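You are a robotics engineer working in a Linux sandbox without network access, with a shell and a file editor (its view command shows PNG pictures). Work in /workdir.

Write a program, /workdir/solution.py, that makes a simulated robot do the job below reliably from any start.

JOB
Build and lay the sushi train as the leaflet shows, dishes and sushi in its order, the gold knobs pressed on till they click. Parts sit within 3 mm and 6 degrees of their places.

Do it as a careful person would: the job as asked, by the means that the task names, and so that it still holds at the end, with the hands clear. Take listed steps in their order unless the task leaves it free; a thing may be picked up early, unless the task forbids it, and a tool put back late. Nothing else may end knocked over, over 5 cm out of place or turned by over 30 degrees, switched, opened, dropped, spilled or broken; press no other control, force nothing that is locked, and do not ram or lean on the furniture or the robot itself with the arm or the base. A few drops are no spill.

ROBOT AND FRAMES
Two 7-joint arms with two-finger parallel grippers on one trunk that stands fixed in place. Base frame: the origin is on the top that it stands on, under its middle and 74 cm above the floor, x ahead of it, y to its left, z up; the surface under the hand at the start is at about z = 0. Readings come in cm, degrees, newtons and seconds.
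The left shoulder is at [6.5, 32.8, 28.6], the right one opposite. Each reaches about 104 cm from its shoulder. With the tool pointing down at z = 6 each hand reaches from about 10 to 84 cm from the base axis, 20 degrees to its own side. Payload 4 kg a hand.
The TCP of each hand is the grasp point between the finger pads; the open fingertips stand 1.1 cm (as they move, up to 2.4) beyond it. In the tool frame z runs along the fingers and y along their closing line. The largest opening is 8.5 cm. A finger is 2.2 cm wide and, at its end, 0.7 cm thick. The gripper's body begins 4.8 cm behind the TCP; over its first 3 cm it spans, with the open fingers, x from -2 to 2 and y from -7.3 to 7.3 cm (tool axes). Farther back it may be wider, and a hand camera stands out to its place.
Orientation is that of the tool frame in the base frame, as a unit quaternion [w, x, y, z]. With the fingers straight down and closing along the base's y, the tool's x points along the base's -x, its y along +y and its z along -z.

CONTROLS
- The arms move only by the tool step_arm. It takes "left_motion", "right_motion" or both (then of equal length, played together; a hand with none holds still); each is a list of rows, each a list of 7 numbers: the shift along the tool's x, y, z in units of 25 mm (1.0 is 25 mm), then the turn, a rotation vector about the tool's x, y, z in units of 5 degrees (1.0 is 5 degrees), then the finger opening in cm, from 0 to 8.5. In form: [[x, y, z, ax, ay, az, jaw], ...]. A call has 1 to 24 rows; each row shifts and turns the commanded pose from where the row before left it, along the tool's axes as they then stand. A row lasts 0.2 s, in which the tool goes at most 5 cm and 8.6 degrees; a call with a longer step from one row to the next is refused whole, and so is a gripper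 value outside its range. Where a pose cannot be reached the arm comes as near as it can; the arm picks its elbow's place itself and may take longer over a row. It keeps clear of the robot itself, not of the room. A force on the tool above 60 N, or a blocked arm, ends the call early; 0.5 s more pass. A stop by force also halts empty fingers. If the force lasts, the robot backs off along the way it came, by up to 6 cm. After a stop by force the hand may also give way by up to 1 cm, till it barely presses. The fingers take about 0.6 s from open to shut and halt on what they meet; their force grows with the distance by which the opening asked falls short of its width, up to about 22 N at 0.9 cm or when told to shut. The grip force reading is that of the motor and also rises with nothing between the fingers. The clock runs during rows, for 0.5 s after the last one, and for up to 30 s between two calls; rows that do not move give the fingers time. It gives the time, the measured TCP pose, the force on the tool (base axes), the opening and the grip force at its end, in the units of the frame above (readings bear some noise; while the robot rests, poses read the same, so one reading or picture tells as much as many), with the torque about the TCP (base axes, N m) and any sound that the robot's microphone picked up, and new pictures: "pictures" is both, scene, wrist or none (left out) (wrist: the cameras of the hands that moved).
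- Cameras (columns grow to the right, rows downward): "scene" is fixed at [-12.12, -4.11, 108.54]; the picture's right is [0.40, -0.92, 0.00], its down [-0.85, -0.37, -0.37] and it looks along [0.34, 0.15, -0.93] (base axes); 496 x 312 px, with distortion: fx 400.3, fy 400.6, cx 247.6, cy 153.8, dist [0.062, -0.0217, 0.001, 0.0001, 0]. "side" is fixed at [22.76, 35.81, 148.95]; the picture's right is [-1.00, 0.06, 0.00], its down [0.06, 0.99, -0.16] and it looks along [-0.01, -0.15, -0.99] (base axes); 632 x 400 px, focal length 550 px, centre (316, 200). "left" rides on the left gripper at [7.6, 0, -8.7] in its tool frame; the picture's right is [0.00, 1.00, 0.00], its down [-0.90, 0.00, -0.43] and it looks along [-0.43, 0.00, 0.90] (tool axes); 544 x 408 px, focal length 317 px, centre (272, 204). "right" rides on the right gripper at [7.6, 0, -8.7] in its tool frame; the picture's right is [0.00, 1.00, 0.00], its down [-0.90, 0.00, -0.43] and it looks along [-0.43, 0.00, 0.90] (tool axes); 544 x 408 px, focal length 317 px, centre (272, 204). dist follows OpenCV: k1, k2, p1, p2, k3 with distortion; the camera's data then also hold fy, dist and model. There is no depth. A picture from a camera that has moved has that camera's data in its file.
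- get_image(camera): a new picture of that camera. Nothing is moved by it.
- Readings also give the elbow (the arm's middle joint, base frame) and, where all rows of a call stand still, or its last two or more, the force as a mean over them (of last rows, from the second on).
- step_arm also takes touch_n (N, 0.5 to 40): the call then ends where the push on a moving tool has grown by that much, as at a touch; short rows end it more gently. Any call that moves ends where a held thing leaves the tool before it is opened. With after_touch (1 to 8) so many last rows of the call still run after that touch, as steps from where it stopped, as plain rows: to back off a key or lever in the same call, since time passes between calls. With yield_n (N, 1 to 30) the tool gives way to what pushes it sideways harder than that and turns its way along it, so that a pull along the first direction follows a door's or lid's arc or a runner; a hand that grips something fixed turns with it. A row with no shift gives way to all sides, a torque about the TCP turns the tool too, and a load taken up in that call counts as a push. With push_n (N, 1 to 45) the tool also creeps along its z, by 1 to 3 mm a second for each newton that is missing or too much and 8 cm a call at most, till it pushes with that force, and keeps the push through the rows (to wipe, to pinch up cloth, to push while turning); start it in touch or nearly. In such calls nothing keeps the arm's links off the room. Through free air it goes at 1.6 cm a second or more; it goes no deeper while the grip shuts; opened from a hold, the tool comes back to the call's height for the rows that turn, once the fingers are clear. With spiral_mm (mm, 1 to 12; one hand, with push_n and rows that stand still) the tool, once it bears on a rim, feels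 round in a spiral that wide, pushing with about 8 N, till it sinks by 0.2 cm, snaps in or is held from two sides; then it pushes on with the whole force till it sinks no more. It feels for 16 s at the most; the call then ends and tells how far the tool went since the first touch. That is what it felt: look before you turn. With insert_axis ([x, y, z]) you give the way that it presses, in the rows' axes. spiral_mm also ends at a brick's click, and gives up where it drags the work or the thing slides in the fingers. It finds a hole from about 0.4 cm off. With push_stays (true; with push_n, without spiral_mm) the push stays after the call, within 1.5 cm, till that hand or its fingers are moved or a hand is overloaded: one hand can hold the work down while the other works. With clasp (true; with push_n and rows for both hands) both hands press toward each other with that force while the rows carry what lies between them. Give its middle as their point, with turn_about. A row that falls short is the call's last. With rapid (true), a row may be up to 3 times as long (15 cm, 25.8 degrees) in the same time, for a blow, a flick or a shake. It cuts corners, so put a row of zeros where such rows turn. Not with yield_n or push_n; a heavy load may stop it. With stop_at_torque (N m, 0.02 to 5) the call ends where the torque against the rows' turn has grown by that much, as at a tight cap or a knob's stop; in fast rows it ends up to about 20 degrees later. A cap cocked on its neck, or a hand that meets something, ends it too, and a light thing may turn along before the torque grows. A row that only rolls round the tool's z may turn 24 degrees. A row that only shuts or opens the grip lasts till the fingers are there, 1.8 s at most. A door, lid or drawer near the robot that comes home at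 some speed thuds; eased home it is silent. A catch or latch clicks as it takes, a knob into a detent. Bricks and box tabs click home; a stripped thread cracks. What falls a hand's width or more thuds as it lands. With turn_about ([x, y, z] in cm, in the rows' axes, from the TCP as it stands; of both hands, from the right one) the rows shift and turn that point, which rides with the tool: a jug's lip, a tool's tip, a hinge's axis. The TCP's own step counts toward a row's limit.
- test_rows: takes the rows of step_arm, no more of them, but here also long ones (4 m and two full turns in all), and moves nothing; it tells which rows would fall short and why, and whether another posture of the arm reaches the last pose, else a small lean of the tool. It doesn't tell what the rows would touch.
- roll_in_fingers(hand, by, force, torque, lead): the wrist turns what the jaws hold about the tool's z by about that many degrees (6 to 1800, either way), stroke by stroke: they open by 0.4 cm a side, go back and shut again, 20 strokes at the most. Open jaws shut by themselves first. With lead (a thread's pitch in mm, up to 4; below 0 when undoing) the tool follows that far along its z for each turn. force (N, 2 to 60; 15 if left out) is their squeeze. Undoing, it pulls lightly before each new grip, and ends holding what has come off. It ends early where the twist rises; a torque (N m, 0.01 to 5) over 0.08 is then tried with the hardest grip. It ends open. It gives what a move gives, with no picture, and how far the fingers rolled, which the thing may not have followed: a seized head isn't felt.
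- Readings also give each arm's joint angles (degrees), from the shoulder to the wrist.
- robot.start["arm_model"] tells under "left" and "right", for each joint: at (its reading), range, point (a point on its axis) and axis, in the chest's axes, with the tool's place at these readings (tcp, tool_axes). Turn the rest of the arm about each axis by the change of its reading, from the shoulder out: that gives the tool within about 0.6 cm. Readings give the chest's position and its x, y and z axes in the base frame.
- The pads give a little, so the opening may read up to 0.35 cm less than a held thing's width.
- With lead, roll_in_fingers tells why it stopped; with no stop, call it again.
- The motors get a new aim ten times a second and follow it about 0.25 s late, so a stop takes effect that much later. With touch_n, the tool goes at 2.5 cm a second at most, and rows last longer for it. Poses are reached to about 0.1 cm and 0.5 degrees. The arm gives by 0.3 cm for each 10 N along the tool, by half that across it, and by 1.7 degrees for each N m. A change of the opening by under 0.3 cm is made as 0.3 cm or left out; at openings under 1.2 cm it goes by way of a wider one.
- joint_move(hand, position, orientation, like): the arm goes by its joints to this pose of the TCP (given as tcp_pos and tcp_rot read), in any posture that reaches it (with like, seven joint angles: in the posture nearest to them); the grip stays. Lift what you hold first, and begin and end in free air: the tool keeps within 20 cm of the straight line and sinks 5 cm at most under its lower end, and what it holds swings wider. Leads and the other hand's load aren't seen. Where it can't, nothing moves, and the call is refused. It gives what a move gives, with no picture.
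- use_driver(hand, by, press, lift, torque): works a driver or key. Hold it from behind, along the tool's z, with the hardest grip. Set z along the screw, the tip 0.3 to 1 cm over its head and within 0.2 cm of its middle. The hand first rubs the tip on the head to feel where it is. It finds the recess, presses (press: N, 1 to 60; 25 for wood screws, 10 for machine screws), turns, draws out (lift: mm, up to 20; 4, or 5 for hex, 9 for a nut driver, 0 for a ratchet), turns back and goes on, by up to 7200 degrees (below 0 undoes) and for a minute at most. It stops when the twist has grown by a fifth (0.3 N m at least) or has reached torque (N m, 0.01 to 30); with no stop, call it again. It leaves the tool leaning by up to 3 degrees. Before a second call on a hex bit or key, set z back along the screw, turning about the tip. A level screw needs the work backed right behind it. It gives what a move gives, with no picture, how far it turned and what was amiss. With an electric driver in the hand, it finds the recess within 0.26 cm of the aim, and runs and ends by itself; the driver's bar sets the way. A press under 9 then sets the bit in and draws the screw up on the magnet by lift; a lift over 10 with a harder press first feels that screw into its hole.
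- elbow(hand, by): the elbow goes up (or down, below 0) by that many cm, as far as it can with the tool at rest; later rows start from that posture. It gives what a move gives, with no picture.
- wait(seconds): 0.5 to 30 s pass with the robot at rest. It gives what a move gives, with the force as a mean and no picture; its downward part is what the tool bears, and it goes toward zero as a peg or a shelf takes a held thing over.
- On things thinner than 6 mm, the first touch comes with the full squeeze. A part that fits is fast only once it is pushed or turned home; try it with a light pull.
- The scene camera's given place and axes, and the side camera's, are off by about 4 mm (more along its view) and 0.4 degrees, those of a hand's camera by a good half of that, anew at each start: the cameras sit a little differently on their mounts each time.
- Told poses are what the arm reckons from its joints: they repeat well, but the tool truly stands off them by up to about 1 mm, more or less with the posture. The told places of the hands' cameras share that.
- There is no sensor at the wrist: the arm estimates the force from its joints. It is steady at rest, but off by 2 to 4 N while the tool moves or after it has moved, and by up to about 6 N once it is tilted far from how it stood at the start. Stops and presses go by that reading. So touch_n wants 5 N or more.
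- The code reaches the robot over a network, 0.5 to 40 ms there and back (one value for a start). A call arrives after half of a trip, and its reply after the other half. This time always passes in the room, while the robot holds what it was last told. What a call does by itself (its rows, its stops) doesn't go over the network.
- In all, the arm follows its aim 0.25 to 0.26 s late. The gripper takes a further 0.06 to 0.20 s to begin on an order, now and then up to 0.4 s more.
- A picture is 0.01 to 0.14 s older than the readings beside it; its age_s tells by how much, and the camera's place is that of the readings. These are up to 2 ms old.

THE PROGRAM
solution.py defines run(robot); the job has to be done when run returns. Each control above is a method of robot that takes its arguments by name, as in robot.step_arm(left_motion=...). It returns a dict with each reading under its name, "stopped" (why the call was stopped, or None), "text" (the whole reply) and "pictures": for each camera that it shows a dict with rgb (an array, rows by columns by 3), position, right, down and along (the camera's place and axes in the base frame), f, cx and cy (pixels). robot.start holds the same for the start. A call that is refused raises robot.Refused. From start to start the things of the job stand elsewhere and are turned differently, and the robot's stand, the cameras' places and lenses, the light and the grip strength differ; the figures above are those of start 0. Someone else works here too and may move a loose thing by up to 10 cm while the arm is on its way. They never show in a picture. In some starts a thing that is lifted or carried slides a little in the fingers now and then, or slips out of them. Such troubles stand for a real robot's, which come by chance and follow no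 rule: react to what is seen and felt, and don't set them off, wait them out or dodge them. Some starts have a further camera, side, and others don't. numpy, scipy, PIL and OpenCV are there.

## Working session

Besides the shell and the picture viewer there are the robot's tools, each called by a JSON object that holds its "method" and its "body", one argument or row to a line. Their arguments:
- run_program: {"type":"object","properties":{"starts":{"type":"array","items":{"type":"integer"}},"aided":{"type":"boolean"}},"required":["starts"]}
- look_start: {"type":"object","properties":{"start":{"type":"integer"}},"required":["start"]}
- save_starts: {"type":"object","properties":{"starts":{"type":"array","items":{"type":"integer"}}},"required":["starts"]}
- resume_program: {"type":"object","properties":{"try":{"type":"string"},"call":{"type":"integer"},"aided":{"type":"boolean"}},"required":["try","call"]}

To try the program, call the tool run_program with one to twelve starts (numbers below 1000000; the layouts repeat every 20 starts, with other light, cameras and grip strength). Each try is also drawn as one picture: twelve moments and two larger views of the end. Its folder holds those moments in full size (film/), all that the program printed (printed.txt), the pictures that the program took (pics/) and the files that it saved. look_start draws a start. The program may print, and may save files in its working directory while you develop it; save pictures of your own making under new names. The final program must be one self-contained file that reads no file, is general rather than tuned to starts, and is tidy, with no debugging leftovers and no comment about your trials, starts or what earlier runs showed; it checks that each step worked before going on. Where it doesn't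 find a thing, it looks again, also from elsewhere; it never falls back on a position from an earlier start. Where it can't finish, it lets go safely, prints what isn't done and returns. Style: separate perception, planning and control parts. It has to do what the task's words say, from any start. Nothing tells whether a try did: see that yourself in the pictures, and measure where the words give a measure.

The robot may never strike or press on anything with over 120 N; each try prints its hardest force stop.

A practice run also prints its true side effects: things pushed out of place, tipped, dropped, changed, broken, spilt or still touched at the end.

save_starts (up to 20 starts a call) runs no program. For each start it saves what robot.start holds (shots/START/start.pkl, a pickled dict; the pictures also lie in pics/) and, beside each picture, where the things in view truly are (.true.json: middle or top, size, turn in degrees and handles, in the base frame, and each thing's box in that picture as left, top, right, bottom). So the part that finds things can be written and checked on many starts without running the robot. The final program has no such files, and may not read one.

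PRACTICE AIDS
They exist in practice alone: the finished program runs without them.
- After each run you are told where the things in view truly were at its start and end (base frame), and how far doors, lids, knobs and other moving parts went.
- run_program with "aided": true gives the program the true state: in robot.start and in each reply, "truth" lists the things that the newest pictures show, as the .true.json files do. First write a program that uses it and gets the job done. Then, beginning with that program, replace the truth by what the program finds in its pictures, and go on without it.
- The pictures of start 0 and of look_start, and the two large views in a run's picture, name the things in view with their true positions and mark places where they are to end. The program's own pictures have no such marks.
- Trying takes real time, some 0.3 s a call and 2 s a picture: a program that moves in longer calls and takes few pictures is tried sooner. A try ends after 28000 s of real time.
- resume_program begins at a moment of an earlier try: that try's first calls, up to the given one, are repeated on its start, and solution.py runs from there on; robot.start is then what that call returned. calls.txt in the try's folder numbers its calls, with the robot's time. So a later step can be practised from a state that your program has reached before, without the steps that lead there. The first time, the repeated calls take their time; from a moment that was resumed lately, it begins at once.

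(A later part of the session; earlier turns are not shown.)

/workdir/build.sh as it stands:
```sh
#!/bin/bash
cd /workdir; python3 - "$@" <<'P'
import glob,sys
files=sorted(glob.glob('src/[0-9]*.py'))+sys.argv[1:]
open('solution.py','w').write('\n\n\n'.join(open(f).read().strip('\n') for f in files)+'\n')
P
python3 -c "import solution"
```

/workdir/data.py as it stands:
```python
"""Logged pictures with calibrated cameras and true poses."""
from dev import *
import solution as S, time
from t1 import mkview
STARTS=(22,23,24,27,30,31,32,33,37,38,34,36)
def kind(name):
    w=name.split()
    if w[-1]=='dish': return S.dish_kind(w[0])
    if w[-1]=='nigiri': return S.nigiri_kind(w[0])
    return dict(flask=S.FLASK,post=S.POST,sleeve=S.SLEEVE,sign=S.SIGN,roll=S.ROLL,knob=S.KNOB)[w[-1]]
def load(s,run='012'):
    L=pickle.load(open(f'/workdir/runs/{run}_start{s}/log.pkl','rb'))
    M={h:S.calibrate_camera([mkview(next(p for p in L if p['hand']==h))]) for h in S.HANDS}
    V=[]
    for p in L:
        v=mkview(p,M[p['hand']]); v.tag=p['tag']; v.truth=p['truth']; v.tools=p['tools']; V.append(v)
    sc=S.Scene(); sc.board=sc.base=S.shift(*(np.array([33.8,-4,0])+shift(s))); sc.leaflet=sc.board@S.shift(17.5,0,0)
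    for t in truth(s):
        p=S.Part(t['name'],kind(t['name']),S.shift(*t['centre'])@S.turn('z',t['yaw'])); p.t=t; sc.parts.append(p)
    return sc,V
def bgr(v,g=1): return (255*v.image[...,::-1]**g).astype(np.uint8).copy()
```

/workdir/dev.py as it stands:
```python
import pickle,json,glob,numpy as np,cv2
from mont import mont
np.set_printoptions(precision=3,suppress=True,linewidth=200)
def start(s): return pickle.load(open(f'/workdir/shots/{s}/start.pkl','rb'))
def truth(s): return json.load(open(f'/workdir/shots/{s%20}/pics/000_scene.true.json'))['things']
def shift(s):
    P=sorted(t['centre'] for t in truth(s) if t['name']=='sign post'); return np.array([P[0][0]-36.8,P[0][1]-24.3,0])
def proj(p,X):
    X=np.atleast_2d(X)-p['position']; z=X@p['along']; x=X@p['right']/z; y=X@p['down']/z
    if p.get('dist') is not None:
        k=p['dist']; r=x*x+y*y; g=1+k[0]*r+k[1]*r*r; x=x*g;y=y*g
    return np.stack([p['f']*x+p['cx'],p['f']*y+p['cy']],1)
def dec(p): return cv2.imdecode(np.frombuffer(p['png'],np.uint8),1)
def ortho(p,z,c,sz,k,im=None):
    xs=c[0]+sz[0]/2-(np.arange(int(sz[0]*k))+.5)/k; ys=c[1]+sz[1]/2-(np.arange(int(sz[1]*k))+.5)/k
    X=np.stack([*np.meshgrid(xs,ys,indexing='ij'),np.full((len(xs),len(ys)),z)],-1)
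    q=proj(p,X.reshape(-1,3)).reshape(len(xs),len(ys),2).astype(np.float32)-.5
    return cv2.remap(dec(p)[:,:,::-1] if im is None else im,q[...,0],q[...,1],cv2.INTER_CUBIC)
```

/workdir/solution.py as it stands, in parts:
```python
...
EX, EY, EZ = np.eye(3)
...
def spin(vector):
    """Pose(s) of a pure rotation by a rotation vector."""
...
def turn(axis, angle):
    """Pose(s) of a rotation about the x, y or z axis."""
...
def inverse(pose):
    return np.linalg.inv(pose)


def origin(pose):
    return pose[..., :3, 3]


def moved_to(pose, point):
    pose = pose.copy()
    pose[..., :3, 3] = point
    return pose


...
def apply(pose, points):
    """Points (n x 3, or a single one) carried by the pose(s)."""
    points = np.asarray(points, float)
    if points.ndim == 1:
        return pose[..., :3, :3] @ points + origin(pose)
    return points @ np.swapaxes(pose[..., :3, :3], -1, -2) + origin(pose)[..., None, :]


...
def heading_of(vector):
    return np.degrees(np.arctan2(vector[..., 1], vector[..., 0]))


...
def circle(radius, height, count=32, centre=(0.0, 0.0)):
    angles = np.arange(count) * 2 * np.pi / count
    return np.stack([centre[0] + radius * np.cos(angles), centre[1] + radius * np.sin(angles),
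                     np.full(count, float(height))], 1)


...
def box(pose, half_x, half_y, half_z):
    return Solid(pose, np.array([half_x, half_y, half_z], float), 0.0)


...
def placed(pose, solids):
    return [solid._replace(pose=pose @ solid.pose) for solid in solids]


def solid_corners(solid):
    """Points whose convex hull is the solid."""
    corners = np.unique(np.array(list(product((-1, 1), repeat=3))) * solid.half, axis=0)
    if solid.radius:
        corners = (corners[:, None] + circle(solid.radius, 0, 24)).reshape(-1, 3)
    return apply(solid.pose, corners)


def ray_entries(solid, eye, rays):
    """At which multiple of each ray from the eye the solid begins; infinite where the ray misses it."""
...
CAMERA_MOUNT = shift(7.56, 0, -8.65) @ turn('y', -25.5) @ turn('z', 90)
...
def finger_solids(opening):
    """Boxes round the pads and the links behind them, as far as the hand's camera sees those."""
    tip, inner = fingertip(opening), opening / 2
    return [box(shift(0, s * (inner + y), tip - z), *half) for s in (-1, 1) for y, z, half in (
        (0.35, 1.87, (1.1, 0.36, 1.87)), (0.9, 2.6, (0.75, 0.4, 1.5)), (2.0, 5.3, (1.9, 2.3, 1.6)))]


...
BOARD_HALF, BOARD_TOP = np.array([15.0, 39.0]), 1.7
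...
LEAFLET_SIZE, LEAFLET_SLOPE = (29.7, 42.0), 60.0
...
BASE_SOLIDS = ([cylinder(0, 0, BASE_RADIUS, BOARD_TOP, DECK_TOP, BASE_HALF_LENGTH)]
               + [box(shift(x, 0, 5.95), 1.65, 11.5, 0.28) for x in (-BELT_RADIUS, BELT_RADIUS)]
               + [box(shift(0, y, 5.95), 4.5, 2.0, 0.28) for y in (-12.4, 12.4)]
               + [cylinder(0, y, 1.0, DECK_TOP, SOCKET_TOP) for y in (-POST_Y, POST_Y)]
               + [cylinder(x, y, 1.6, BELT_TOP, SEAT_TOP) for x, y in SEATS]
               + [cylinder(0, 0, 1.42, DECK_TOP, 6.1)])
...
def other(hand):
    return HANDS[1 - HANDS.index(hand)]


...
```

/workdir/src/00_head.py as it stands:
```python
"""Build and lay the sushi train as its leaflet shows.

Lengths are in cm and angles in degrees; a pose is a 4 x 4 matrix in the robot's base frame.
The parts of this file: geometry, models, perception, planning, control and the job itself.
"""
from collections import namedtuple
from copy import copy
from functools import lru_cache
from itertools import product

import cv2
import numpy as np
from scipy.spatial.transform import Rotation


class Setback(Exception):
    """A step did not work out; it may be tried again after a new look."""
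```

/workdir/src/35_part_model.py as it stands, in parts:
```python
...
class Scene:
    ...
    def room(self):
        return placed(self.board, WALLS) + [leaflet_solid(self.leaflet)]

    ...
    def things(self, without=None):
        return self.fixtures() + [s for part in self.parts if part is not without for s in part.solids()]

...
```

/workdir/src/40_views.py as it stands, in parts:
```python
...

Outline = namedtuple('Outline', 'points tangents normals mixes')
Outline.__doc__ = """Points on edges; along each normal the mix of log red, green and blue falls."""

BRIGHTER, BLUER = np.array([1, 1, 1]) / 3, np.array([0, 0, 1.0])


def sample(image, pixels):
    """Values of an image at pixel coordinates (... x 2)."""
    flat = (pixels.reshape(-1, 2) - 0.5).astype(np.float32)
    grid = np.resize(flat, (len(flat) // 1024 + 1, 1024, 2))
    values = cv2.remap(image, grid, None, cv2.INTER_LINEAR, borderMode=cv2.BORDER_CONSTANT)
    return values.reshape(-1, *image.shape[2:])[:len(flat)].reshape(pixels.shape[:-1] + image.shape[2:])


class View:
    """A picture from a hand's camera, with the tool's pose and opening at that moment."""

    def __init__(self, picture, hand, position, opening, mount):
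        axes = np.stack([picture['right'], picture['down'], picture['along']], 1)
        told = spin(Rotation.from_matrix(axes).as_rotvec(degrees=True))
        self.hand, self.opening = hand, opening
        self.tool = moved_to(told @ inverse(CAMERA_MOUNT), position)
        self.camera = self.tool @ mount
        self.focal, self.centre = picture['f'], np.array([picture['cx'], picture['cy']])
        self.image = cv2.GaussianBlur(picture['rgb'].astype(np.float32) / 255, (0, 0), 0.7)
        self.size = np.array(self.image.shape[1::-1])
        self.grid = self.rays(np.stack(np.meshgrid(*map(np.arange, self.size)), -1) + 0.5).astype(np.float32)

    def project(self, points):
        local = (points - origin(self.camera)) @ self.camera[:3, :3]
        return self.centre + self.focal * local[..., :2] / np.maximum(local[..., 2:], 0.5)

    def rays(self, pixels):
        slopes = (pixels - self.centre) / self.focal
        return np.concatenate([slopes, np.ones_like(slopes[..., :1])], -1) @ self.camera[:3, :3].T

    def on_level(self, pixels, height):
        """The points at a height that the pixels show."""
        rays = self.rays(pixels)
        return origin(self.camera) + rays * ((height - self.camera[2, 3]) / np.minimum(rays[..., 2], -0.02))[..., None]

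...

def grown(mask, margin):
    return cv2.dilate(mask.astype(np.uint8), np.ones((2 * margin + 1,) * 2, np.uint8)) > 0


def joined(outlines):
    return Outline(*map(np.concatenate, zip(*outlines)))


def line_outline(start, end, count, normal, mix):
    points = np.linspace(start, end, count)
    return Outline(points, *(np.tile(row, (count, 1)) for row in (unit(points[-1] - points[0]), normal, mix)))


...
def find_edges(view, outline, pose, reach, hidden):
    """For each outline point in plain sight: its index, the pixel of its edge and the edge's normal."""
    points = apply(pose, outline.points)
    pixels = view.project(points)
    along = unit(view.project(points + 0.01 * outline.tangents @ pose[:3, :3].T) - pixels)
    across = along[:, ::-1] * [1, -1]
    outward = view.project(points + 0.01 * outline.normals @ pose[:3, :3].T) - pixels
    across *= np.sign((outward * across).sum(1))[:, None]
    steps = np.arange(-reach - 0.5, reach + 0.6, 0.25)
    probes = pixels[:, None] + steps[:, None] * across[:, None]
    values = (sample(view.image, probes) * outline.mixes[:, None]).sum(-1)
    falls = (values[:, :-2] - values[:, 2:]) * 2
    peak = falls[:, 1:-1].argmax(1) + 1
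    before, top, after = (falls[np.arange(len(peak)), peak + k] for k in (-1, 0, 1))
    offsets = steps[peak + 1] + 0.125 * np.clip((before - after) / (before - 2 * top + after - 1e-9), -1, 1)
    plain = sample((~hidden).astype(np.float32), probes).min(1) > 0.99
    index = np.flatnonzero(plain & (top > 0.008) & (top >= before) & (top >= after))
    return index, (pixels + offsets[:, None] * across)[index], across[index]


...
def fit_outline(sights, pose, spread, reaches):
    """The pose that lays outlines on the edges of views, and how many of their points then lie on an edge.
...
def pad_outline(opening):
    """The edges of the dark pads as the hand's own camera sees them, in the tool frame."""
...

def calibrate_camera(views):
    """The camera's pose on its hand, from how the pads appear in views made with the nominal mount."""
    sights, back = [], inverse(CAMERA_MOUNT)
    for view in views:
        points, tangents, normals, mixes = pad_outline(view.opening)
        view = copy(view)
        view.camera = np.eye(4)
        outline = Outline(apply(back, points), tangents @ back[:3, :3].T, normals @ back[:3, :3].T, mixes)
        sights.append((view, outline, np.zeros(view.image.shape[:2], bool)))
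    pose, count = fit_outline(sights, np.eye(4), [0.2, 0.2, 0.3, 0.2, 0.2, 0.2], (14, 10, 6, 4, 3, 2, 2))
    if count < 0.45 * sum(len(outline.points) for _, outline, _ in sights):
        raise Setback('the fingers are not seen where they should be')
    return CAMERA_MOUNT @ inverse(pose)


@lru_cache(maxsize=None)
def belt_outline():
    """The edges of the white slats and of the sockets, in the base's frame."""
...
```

View /workdir/v/m.png

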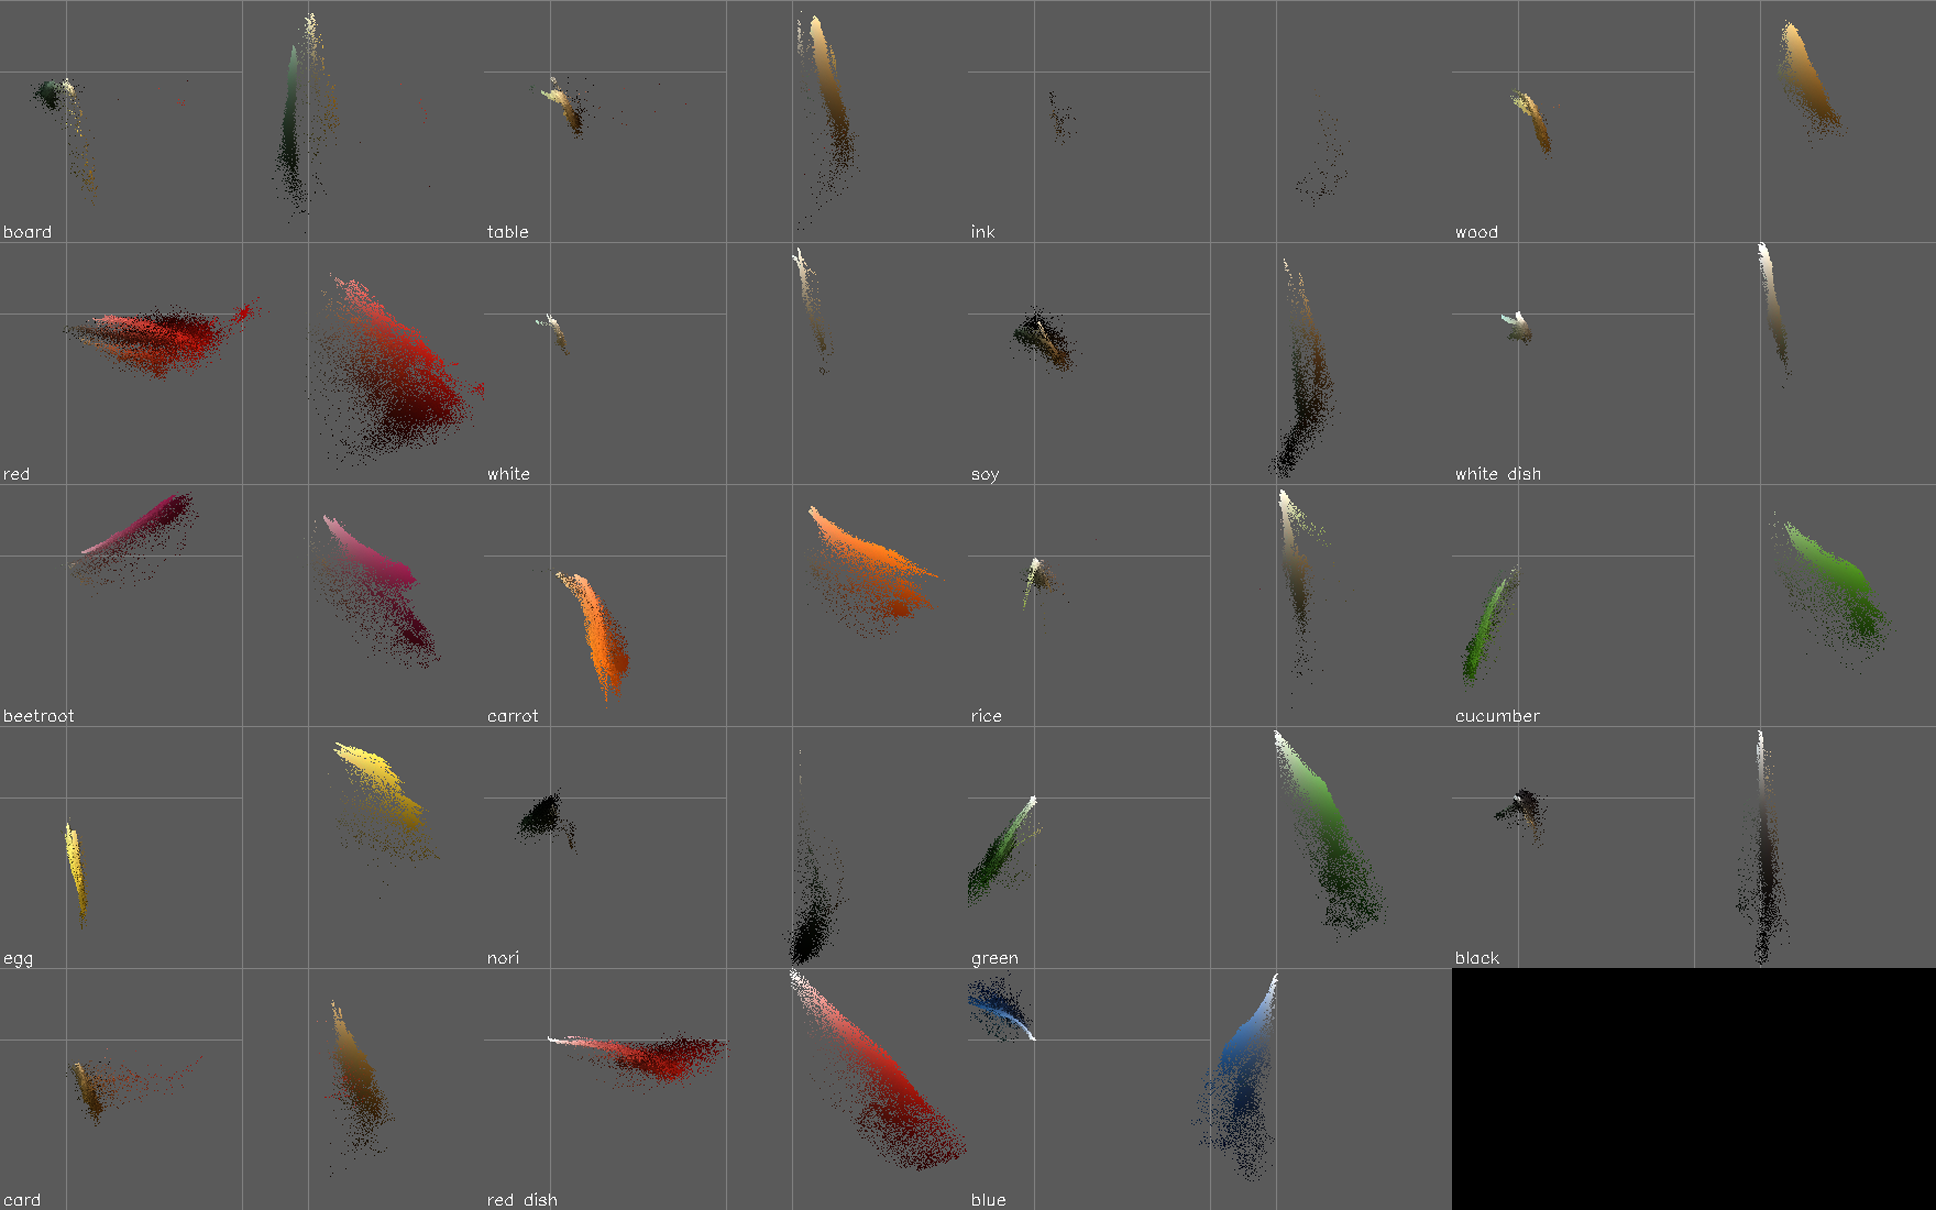

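```bash
cd /workdir && python3 - <<'P'
s=open('/workdir/src/40_views.py').read()
old=s[s.index("Outline = namedtuple"):s.index("def grown(")]
new='''Outline = namedtuple('Outline', 'points tangents normals mixes')
Outline.__doc__ = """Points on edges; along each normal this mix of a view's layers falls."""

BRIGHTER, BLUER, GREENER, PALER = np.diag([1, 1, -0.2, 0.2])


def sample(image, pixels):
    """Values of an image at pixel coordinates (... x 2)."""
    flat = (pixels.reshape(-1, 2) - 0.5).astype(np.float32)
    grid = np.resize(flat, (len(flat) // 1024 + 1, 1024, 2))
    values = cv2.remap(image, grid, None, cv2.INTER_LINEAR, borderMode=cv2.BORDER_CONSTANT)
    return values.reshape(-1, *image.shape[2:])[:len(flat)].reshape(pixels.shape[:-1] + image.shape[2:])


def tones_of(image):
    """Each pixel's log brightness, and its log red and log blue over its green."""
    red, green, blue = np.moveaxis(np.log(image + np.float32(0.03)), -1, 0)
    return np.stack([(red + green + blue) / 3, red - green, blue - green], -1)


def told_camera(picture):
    axes = np.stack([picture['right'], picture['down'], picture['along']], 1)
    return shift(*picture['position']) @ spin(Rotation.from_matrix(axes).as_rotvec(degrees=True))


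class View:
    """A picture, the pose of its camera and the pieces of the robot that may be in the way."""

    def __init__(self, picture, camera, robot_solids=()):
        self.camera, self.robot_solids = camera, list(robot_solids)
        self.focal, self.centre = picture['f'], np.array([picture['cx'], picture['cy']])
        self.image = cv2.GaussianBlur(picture['rgb'].astype(np.float32) / 255, (0, 0), 0.7)
        self.size = np.array(self.image.shape[1::-1])
        self.layers = np.dstack([self.image.mean(-1), self.image[..., 2], tones_of(self.image)[..., 1:]])
        self.grid = self.rays(np.stack(np.meshgrid(*map(np.arange, self.size)), -1) + 0.5).astype(np.float32)

    def depth_of(self, points):
        return (points - origin(self.camera)) @ self.camera[:3, 2]

    def project(self, points):
        local = (points - origin(self.camera)) @ self.camera[:3, :3]
        return self.centre + self.focal * local[..., :2] / np.maximum(local[..., 2:], 0.5)

    def rays(self, pixels):
        slopes = (pixels - self.centre) / self.focal
        return np.concatenate([slopes, np.ones_like(slopes[..., :1])], -1) @ self.camera[:3, :3].T

    def on_level(self, pixels, height):
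        """The points at a height that the pixels show."""
        rays = self.rays(pixels)
        return origin(self.camera) + rays * ((height - self.camera[2, 3]) / np.minimum(rays[..., 2], -0.02))[..., None]

    def window(self, points, within=np.s_[0:9999, 0:9999]):
        """The rows and columns that hold the points, or None if they are out of sight."""
        pixels = self.project(points)
        low = np.maximum(pixels.min(0), [within[1].start, within[0].start]).astype(int)
        high = np.min([pixels.max(0) + 1, [within[1].stop, within[0].stop], self.size], axis=0).astype(int)
        if (low < high).all() and self.depth_of(points).max() > 0.5:
            return np.s_[low[1]:high[1], low[0]:high[0]]
        return None

    def depths(self, solids, within=np.s_[0:9999, 0:9999]):
        """For each pixel, how far along the camera's axis the nearest of the solids is."""
        depths = np.full(self.image.shape[:2], np.inf, np.float32)
        for solid in solids:
            window = self.window(solid_corners(solid), within)
            if window:
                depths[window] = np.minimum(depths[window], ray_entries(solid, origin(self.camera), self.grid[window]))
        return depths[within]

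    def silhouettes(self, solids, margin=0):
        return grown(np.isfinite(self.depths(solids)), margin)

    def hidden(self, solids=()):
        return self.silhouettes(self.robot_solids + list(solids), 2)


'''
s=s.replace(old,new)
s=s.replace("(sample(view.image, probes) * outline.mixes","(sample(view.layers, probes) * outline.mixes")
old=s[s.index("def calibrate_camera("):s.index("@lru_cache(maxsize=None)\ndef belt_outline")]
new='''def calibrate_camera(picture, opening):
    """A camera's pose on its hand, from how the pads appear in one of its pictures."""
    view, back = View(picture, np.eye(4)), inverse(CAMERA_MOUNT)
    points, tangents, normals, mixes = pad_outline(opening)
    outline = Outline(apply(back, points), tangents @ back[:3, :3].T, normals @ back[:3, :3].T, mixes)
    pose, count = fit_outline([(view, outline, view.hidden())], np.eye(4), [0.2, 0.2, 0.3, 0.2, 0.2, 0.2],
                              (14, 10, 6, 4, 3, 2, 2))
    if count < 0.45 * len(points):
        raise Setback('the fingers are not seen where they should be')
    return CAMERA_MOUNT @ inverse(pose)


'''
s=s.replace(old,new)
s+='''

def board_outline(eye):
    """The border between the green board and the table as seen from a point, both in the board's frame."""
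    lines = []
    for normal in circle(1, 0, 4).round():
        along, half = np.cross(EZ, normal), np.r_[BOARD_HALF, 0]
        middle, reach = normal * half, along * (half - 0.5)
        middle[2] = BOARD_TOP if (eye - middle) @ normal < 0 else 0
        lines.append(line_outline(middle - reach, middle + reach, int(2 * np.abs(reach).sum()), normal, GREENER))
    return joined(lines)


def leaflet_outline():
    """The leaflet's lower edge and the lower ends of its sides, from the middle of that edge."""
    half, slope = LEAFLET_SIZE[1] / 2, turn('y', -LEAFLET_SLOPE)[:3, 0]
    return joined([line_outline(-half * EY, half * EY, 42, -EX, PALER)]
                  + [line_outline(s * half * EY, s * half * EY + 5 * slope, 12, s * EY, PALER) for s in (-1, 1)])


def contrast(view, outline, poses, gap):
    """For each pose, the sum of how clearly the picture falls across the outline, from a gap inside to one outside."""
    plain = (~view.hidden()).astype(np.float32)
    inside, outside = (view.project(apply(poses, outline.points + s * gap * outline.normals)) for s in (-1, 1))
    falls = ((sample(view.layers, inside) - sample(view.layers, outside)) * outline.mixes).sum(-1)
    return (np.clip(falls / 0.06, -1, 1) * (sample(plain, inside) * sample(plain, outside) > 0.99)).sum(-1)


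def spread_over(pose, xs, ys, headings):
    x, y, heading = np.array(list(product(xs, ys, headings))).T
    return pose @ shift(x, y) @ turn('z', heading)


def find_board(view):
    """The board's rough pose from an overview of the table."""
    pose = shift(35, 0)
    for step, count in ((2.0, 12), (0.5, 4)):
        steps = step * np.arange(-count, count + 1)
        poses = spread_over(pose, steps[np.abs(steps) < 17], steps, 2 * steps[np.abs(steps) < 11])
        outline = board_outline(apply(inverse(pose), origin(view.camera)))
        scores = contrast(view, Outline(*(field[::2] for field in outline)), poses, 0.5 + step / 2)
        pose = poses[scores.argmax()]
    if scores.max() < 25:
        raise Setback('the green board is not seen')
    return pose


def fit_board(views, board):
    sights = [(view, board_outline(apply(inverse(board), origin(view.camera))), view.hidden(placed(board, BASE_SOLIDS[:1])))
              for view in views]
    return fit_outline(sights, board, [1.5, 1.5, 0, 0, 0, 2], (16, 12, 8, 4, 3, 2))[0]


def fit_base(view, base, solids=()):
    """The belt base's pose as one view shows it, or None if too little of it is seen."""
    pose, count = fit_outline([(view, belt_outline(), view.hidden(solids))], base, [0.3, 0.3, 0, 0, 0, 1.0], (4, 3, 2, 2))
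    return pose if count > 60 else None


def find_leaflet(views, board):
    """The pose of the middle of the leaflet's lower edge, which runs along the far side of the board."""
    poses = spread_over(board, np.arange(16, 24, 0.4), np.arange(-12, 12), np.arange(-8, 9))
    scores = sum(contrast(view, leaflet_outline(), poses, 0.4) for view in views)
    return poses[scores > 0.96 * scores.max()].mean(0) if scores.max() > 20 else board @ shift(BOARD_HALF[0] + 2.4)
'''
s=s.replace("    return poses[scores > 0.96 * scores.max()].mean(0) if","    return poses[scores.argmax()] if")
open('/workdir/src/40_views.py','w').write(s)
s=open('/workdir/src/00_head.py').read().replace("from copy import copy\n","")
open('/workdir/src/00_head.py','w').write(s)
P
cat > t1.py <<'E'
from dev import *
import solution as S, time
def pic(p): return dict(p,rgb=dec(p))
def mkview(p,mount=S.CAMERA_MOUNT):
    tool=S.moved_to(S.told_camera(p)@S.inverse(S.CAMERA_MOUNT),p['tcp']); sol=S.placed(tool,S.finger_solids(p['width']))+S.TRUNK
    if 'tools' in p:
        T=p['tools'][S.other(p['hand'])]; sol=sol+[S.box(T@S.shift(0,0,-4),2.2,7.3,6.5),S.box(T@S.shift(3,0,-20),7.6,4.5,12.5)]
    v=S.View(pic(p),tool@mount,sol); v.tool=tool; v.hand=p['hand']; v.opening=p['width']; return v
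E
sed -i "s/M={h:S.calibrate_camera(\[mkview(next(p for p in L if p\['hand'\]==h))\]) for h in S.HANDS}/M={h:S.calibrate_camera(pic(p),p['width']) for h in S.HANDS for p in [next(p for p in L if p['hand']==h)]}/; s/from t1 import mkview/from t1 import mkview,pic/" data.py
./build.sh && cat > t5.py <<'E'
from data import *
for s in range(0,40,3):
    p=start(s)['pictures']['scene']; t=time.time(); B=S.find_board(S.View(p,S.told_camera(p)))
    print(s,S.origin(B)[:2]-shift(s)[:2]-[33.8,-4],round(S.heading_of(B[:3,0]),1),round(time.time()-t,1),end=' | ')
print()
for s in STARTS:
    sc,V=load(s); W=[v for v in V if v.tag in('start','survey')]
    p=start(s)['pictures']['scene']; B=S.find_board(S.View(p,S.told_camera(p))); t=time.time()
    B=S.fit_board(W,B); f=lambda P:None if P is None else np.r_[(S.origin(P)-S.origin(sc.board))[:2],S.heading_of(P[:3,0])].round(2).tolist()
    print(s,'board',f(B),'leaf',f(S.find_leaflet(W,B)),'base',[f(b) for v in W for b in [S.fit_base(v,B)] if b is not None],round(time.time()-t,1))
E
python3 t5.py
```

```text
0 [-0.3 -1. ] 0.0 0.1 | 3 [-0.8  1. ] 0.0 0.1 | 6 [-0.3  0. ] 0.0 0.1 | 9 [-0.3  0. ] 0.0 0.1 | 12 [0.7 0.5] 0.0 0.1 | 15 [0.7 0.5] 1.0 0.1 | 18 [-0.3 -0.5] 0.0 0.1 | 21 [0.7 1. ] 0.0 0.1 | 24 [-0.3  0.5] 0.0 0.1 | 27 [-0.3  1. ] 0.0 0.1 | 30 [0.2 0. ] 0.0 0.1 | 33 [0.2 1. ] 0.0 0.1 | 36 [-0.3  0.5] 0.0 0.1 | 39 [0.2 0.5] 0.0 0.1 | 
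22 board [0.0, -0.08, 0.15] leaf [18.8, 2.97, 2.15] base [[0.17, 0.14, 0.21], [-0.08, -0.19, -0.03], [-0.06, 0.1, -0.41], [-0.05, 0.07, -0.47], [0.08, -0.19, -0.2]] 0.9
23 board [0.12, -0.07, -0.01] leaf [19.32, -0.07, 1.99] base [[-0.08, 0.15, -0.2], [-0.05, -0.03, -0.54], [0.05, 0.04, -0.35], [0.1, 0.1, -0.59], [-0.0, 0.09, -0.29], [0.22, 0.03, -0.82]] 0.8
24 board [0.03, 0.05, -0.02] leaf [18.03, -0.96, 2.98] base [[-0.04, -0.17, -0.04], [-0.03, 0.07, -0.27], [0.01, 0.0, -0.45], [-0.01, -0.07, -0.16]] 0.9
27 board [0.04, -0.1, -0.0] leaf [18.04, -2.1, -1.0] base [[-0.11, 0.09, -0.53], [0.15, 0.08, -0.56], [-0.06, 0.03, -0.42], [-0.03, 0.05, -0.57], [0.07, 0.11, -0.39], [0.28, -0.02, -0.99]] 0.8
30 board [0.07, 0.0, -0.2] leaf [17.68, 1.94, 1.8] base [[0.07, 0.09, -0.57], [0.06, 0.05, -0.46], [0.06, -0.04, -0.11], [0.09, -0.0, -0.48], [-0.05, 0.05, -0.44], [0.18, 0.02, -1.08]] 0.8
31 board [0.02, 0.01, 0.09] leaf [18.83, -5.96, 3.09] base [[0.04, 0.18, -0.41], [0.15, -0.05, -0.46], [-0.0, 0.15, -0.23], [0.01, 0.12, -0.36], [0.02, 0.02, -0.32], [0.16, -0.01, -0.87]] 0.8
32 board [0.05, -0.04, 0.04] leaf [18.85, -4.02, 0.04] base [[0.18, 0.04, -0.25], [-0.05, -0.02, 0.07], [0.01, 0.08, -0.02], [0.11, 0.02, -0.27], [-0.02, -0.02, -0.1], [0.04, -0.05, -0.74]] 0.8
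33 board [0.08, -0.16, -0.15] leaf [17.67, -2.21, -0.15] base [[0.05, 0.0, -0.77], [0.06, 0.01, -0.24], [-0.02, -0.1, -0.26], [0.06, -0.05, -0.63], [-0.06, -0.1, -0.17], [-0.01, -0.04, -0.7]] 0.8
37 board [0.11, -0.11, 0.02] leaf [19.31, 2.89, 3.02] base [[0.02, 0.01, -0.39], [0.03, -0.2, -0.17], [-0.03, -0.02, -0.15], [0.11, -0.02, -0.52], [0.1, -0.14, -0.25]] 0.7
38 board [0.03, 0.02, 0.07] leaf [18.03, 0.05, 0.07] base [[0.05, 0.17, -0.44], [-0.13, 0.02, -0.25], [0.01, 0.11, -0.26], [0.02, 0.1, -0.44], [-0.01, -0.0, -0.17], [0.08, 0.01, -0.73]] 0.9
34 board [0.09, -0.06, 0.06] leaf [17.68, 2.96, 0.06] base [[0.03, 0.03, -0.07], [0.02, -0.01, -0.37], [0.04, 0.05, -0.02], [-0.04, 0.03, -0.2], [0.06, 0.03, -0.53], [0.15, -0.14, -0.34]] 0.8
36 board [0.04, -0.01, -0.06] leaf [18.05, 3.97, 1.94] base [[-0.05, -0.03, -0.44], [0.04, -0.01, -0.28], [0.05, 0.06, -0.59], [-0.05, 0.02, -0.37], [0.12, -0.03, -0.9]] 0.8
```

```bash
cd /workdir && python3 - <<'P'
from data import *
# gather gold samples (blobs on the board that no known part explains) and the label's place
D=pickle.load(open('/tmp/col.pkl','rb')); D['gold']=[]; K={}
for s in STARTS:
    sc,V=load(s); ref={h:r for (ss,h,r,_) in D['board'] if ss==s}; pts=[]
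    for v in V:
        T=S.tones_of(v.image*np.float32([.36,.45,.37]/ref[v.hand])); top=v.silhouettes([S.box(sc.board@S.shift(0,0,1.69),15,39,.01)])
        m=(T[...,1]>0.0)&(T[...,2]<-.3)&~S.grown(~top,2)&~v.hidden()&~v.silhouettes(sc.things()+sc.room(),3)
        n,lab,st,c=cv2.connectedComponentsWithStats(cv2.morphologyEx(m.astype(np.uint8),cv2.MORPH_CLOSE,np.ones((5,5))))
        for k in range(1,n):
            X=v.on_level(c[k],2.8); d=v.depth_of(X); A=st[k,4]*(d/v.focal)**2
            if 2.6<A<4.6 and np.median(T[lab==k][:,2])<-.7 and d<36 and abs(st[k,2]/st[k,3]-1)<.25:
                D['gold'].append((s,v.hand,ref[v.hand],v.image[cv2.erode((lab==k).astype(np.uint8),np.ones((3,3)))>0])); pts.append(X)
    C=[]
    for X in pts:
        for c in C:
            if np.linalg.norm(c[0]-X)<1.2: c.append(X); break
        else: C.append([X])
    K[s]=[np.mean(c,0) for c in sorted(C,key=len)[::-1][:2]]
    print(s,[(len(c),np.mean(c,0)[:2].round(1).tolist()) for c in C])
pickle.dump(D,open('/tmp/col.pkl','wb')); pickle.dump(K,open('knobs.pkl','wb'))
sc,V=load(23); v=V[2]; x,y=np.meshgrid(np.arange(-17,-9,.025),np.arange(24,42,.025),indexing='ij')
im=S.sample(v.image,v.project(np.stack([x,y,0*x+1.7],-1)+S.origin(sc.board))); m=im[...,0]>.7; m[:90]=0
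print('label',x[m].min(),x[m].max(),np.percentile(y[m&(y<38.9)],[.1,99.9]))
P
```

```text
22 [(4, [44.5, 24.1]), (3, [47.2, 17.4])]
23 [(3, [32.4, 17.6]), (3, [46.4, 3.6])]
24 [(3, [33.1, 30.5])]
27 [(3, [47.8, 16.6]), (2, [44.9, 4.2])]
30 [(4, [33.8, 18.8]), (4, [47.2, 9.6])]
31 [(2, [33.2, 13.8]), (1, [45.2, 8.3])]
32 [(3, [39.6, 17.4]), (3, [47.9, 2.3])]
33 [(4, [45.6, 14.2]), (2, [45.8, 8.5])]
37 [(3, [34.9, 21.3]), (4, [39.6, 8.1])]
38 [(2, [44.7, 7.0])]
34 [(6, [36.1, 16.3]), (3, [41.6, -5.2])]
36 [(3, [46.5, 12.7]), (4, [33.9, 17.8])]
label -14.750000000000128 -9.025000000000453 [25.025 37.05 ]
```

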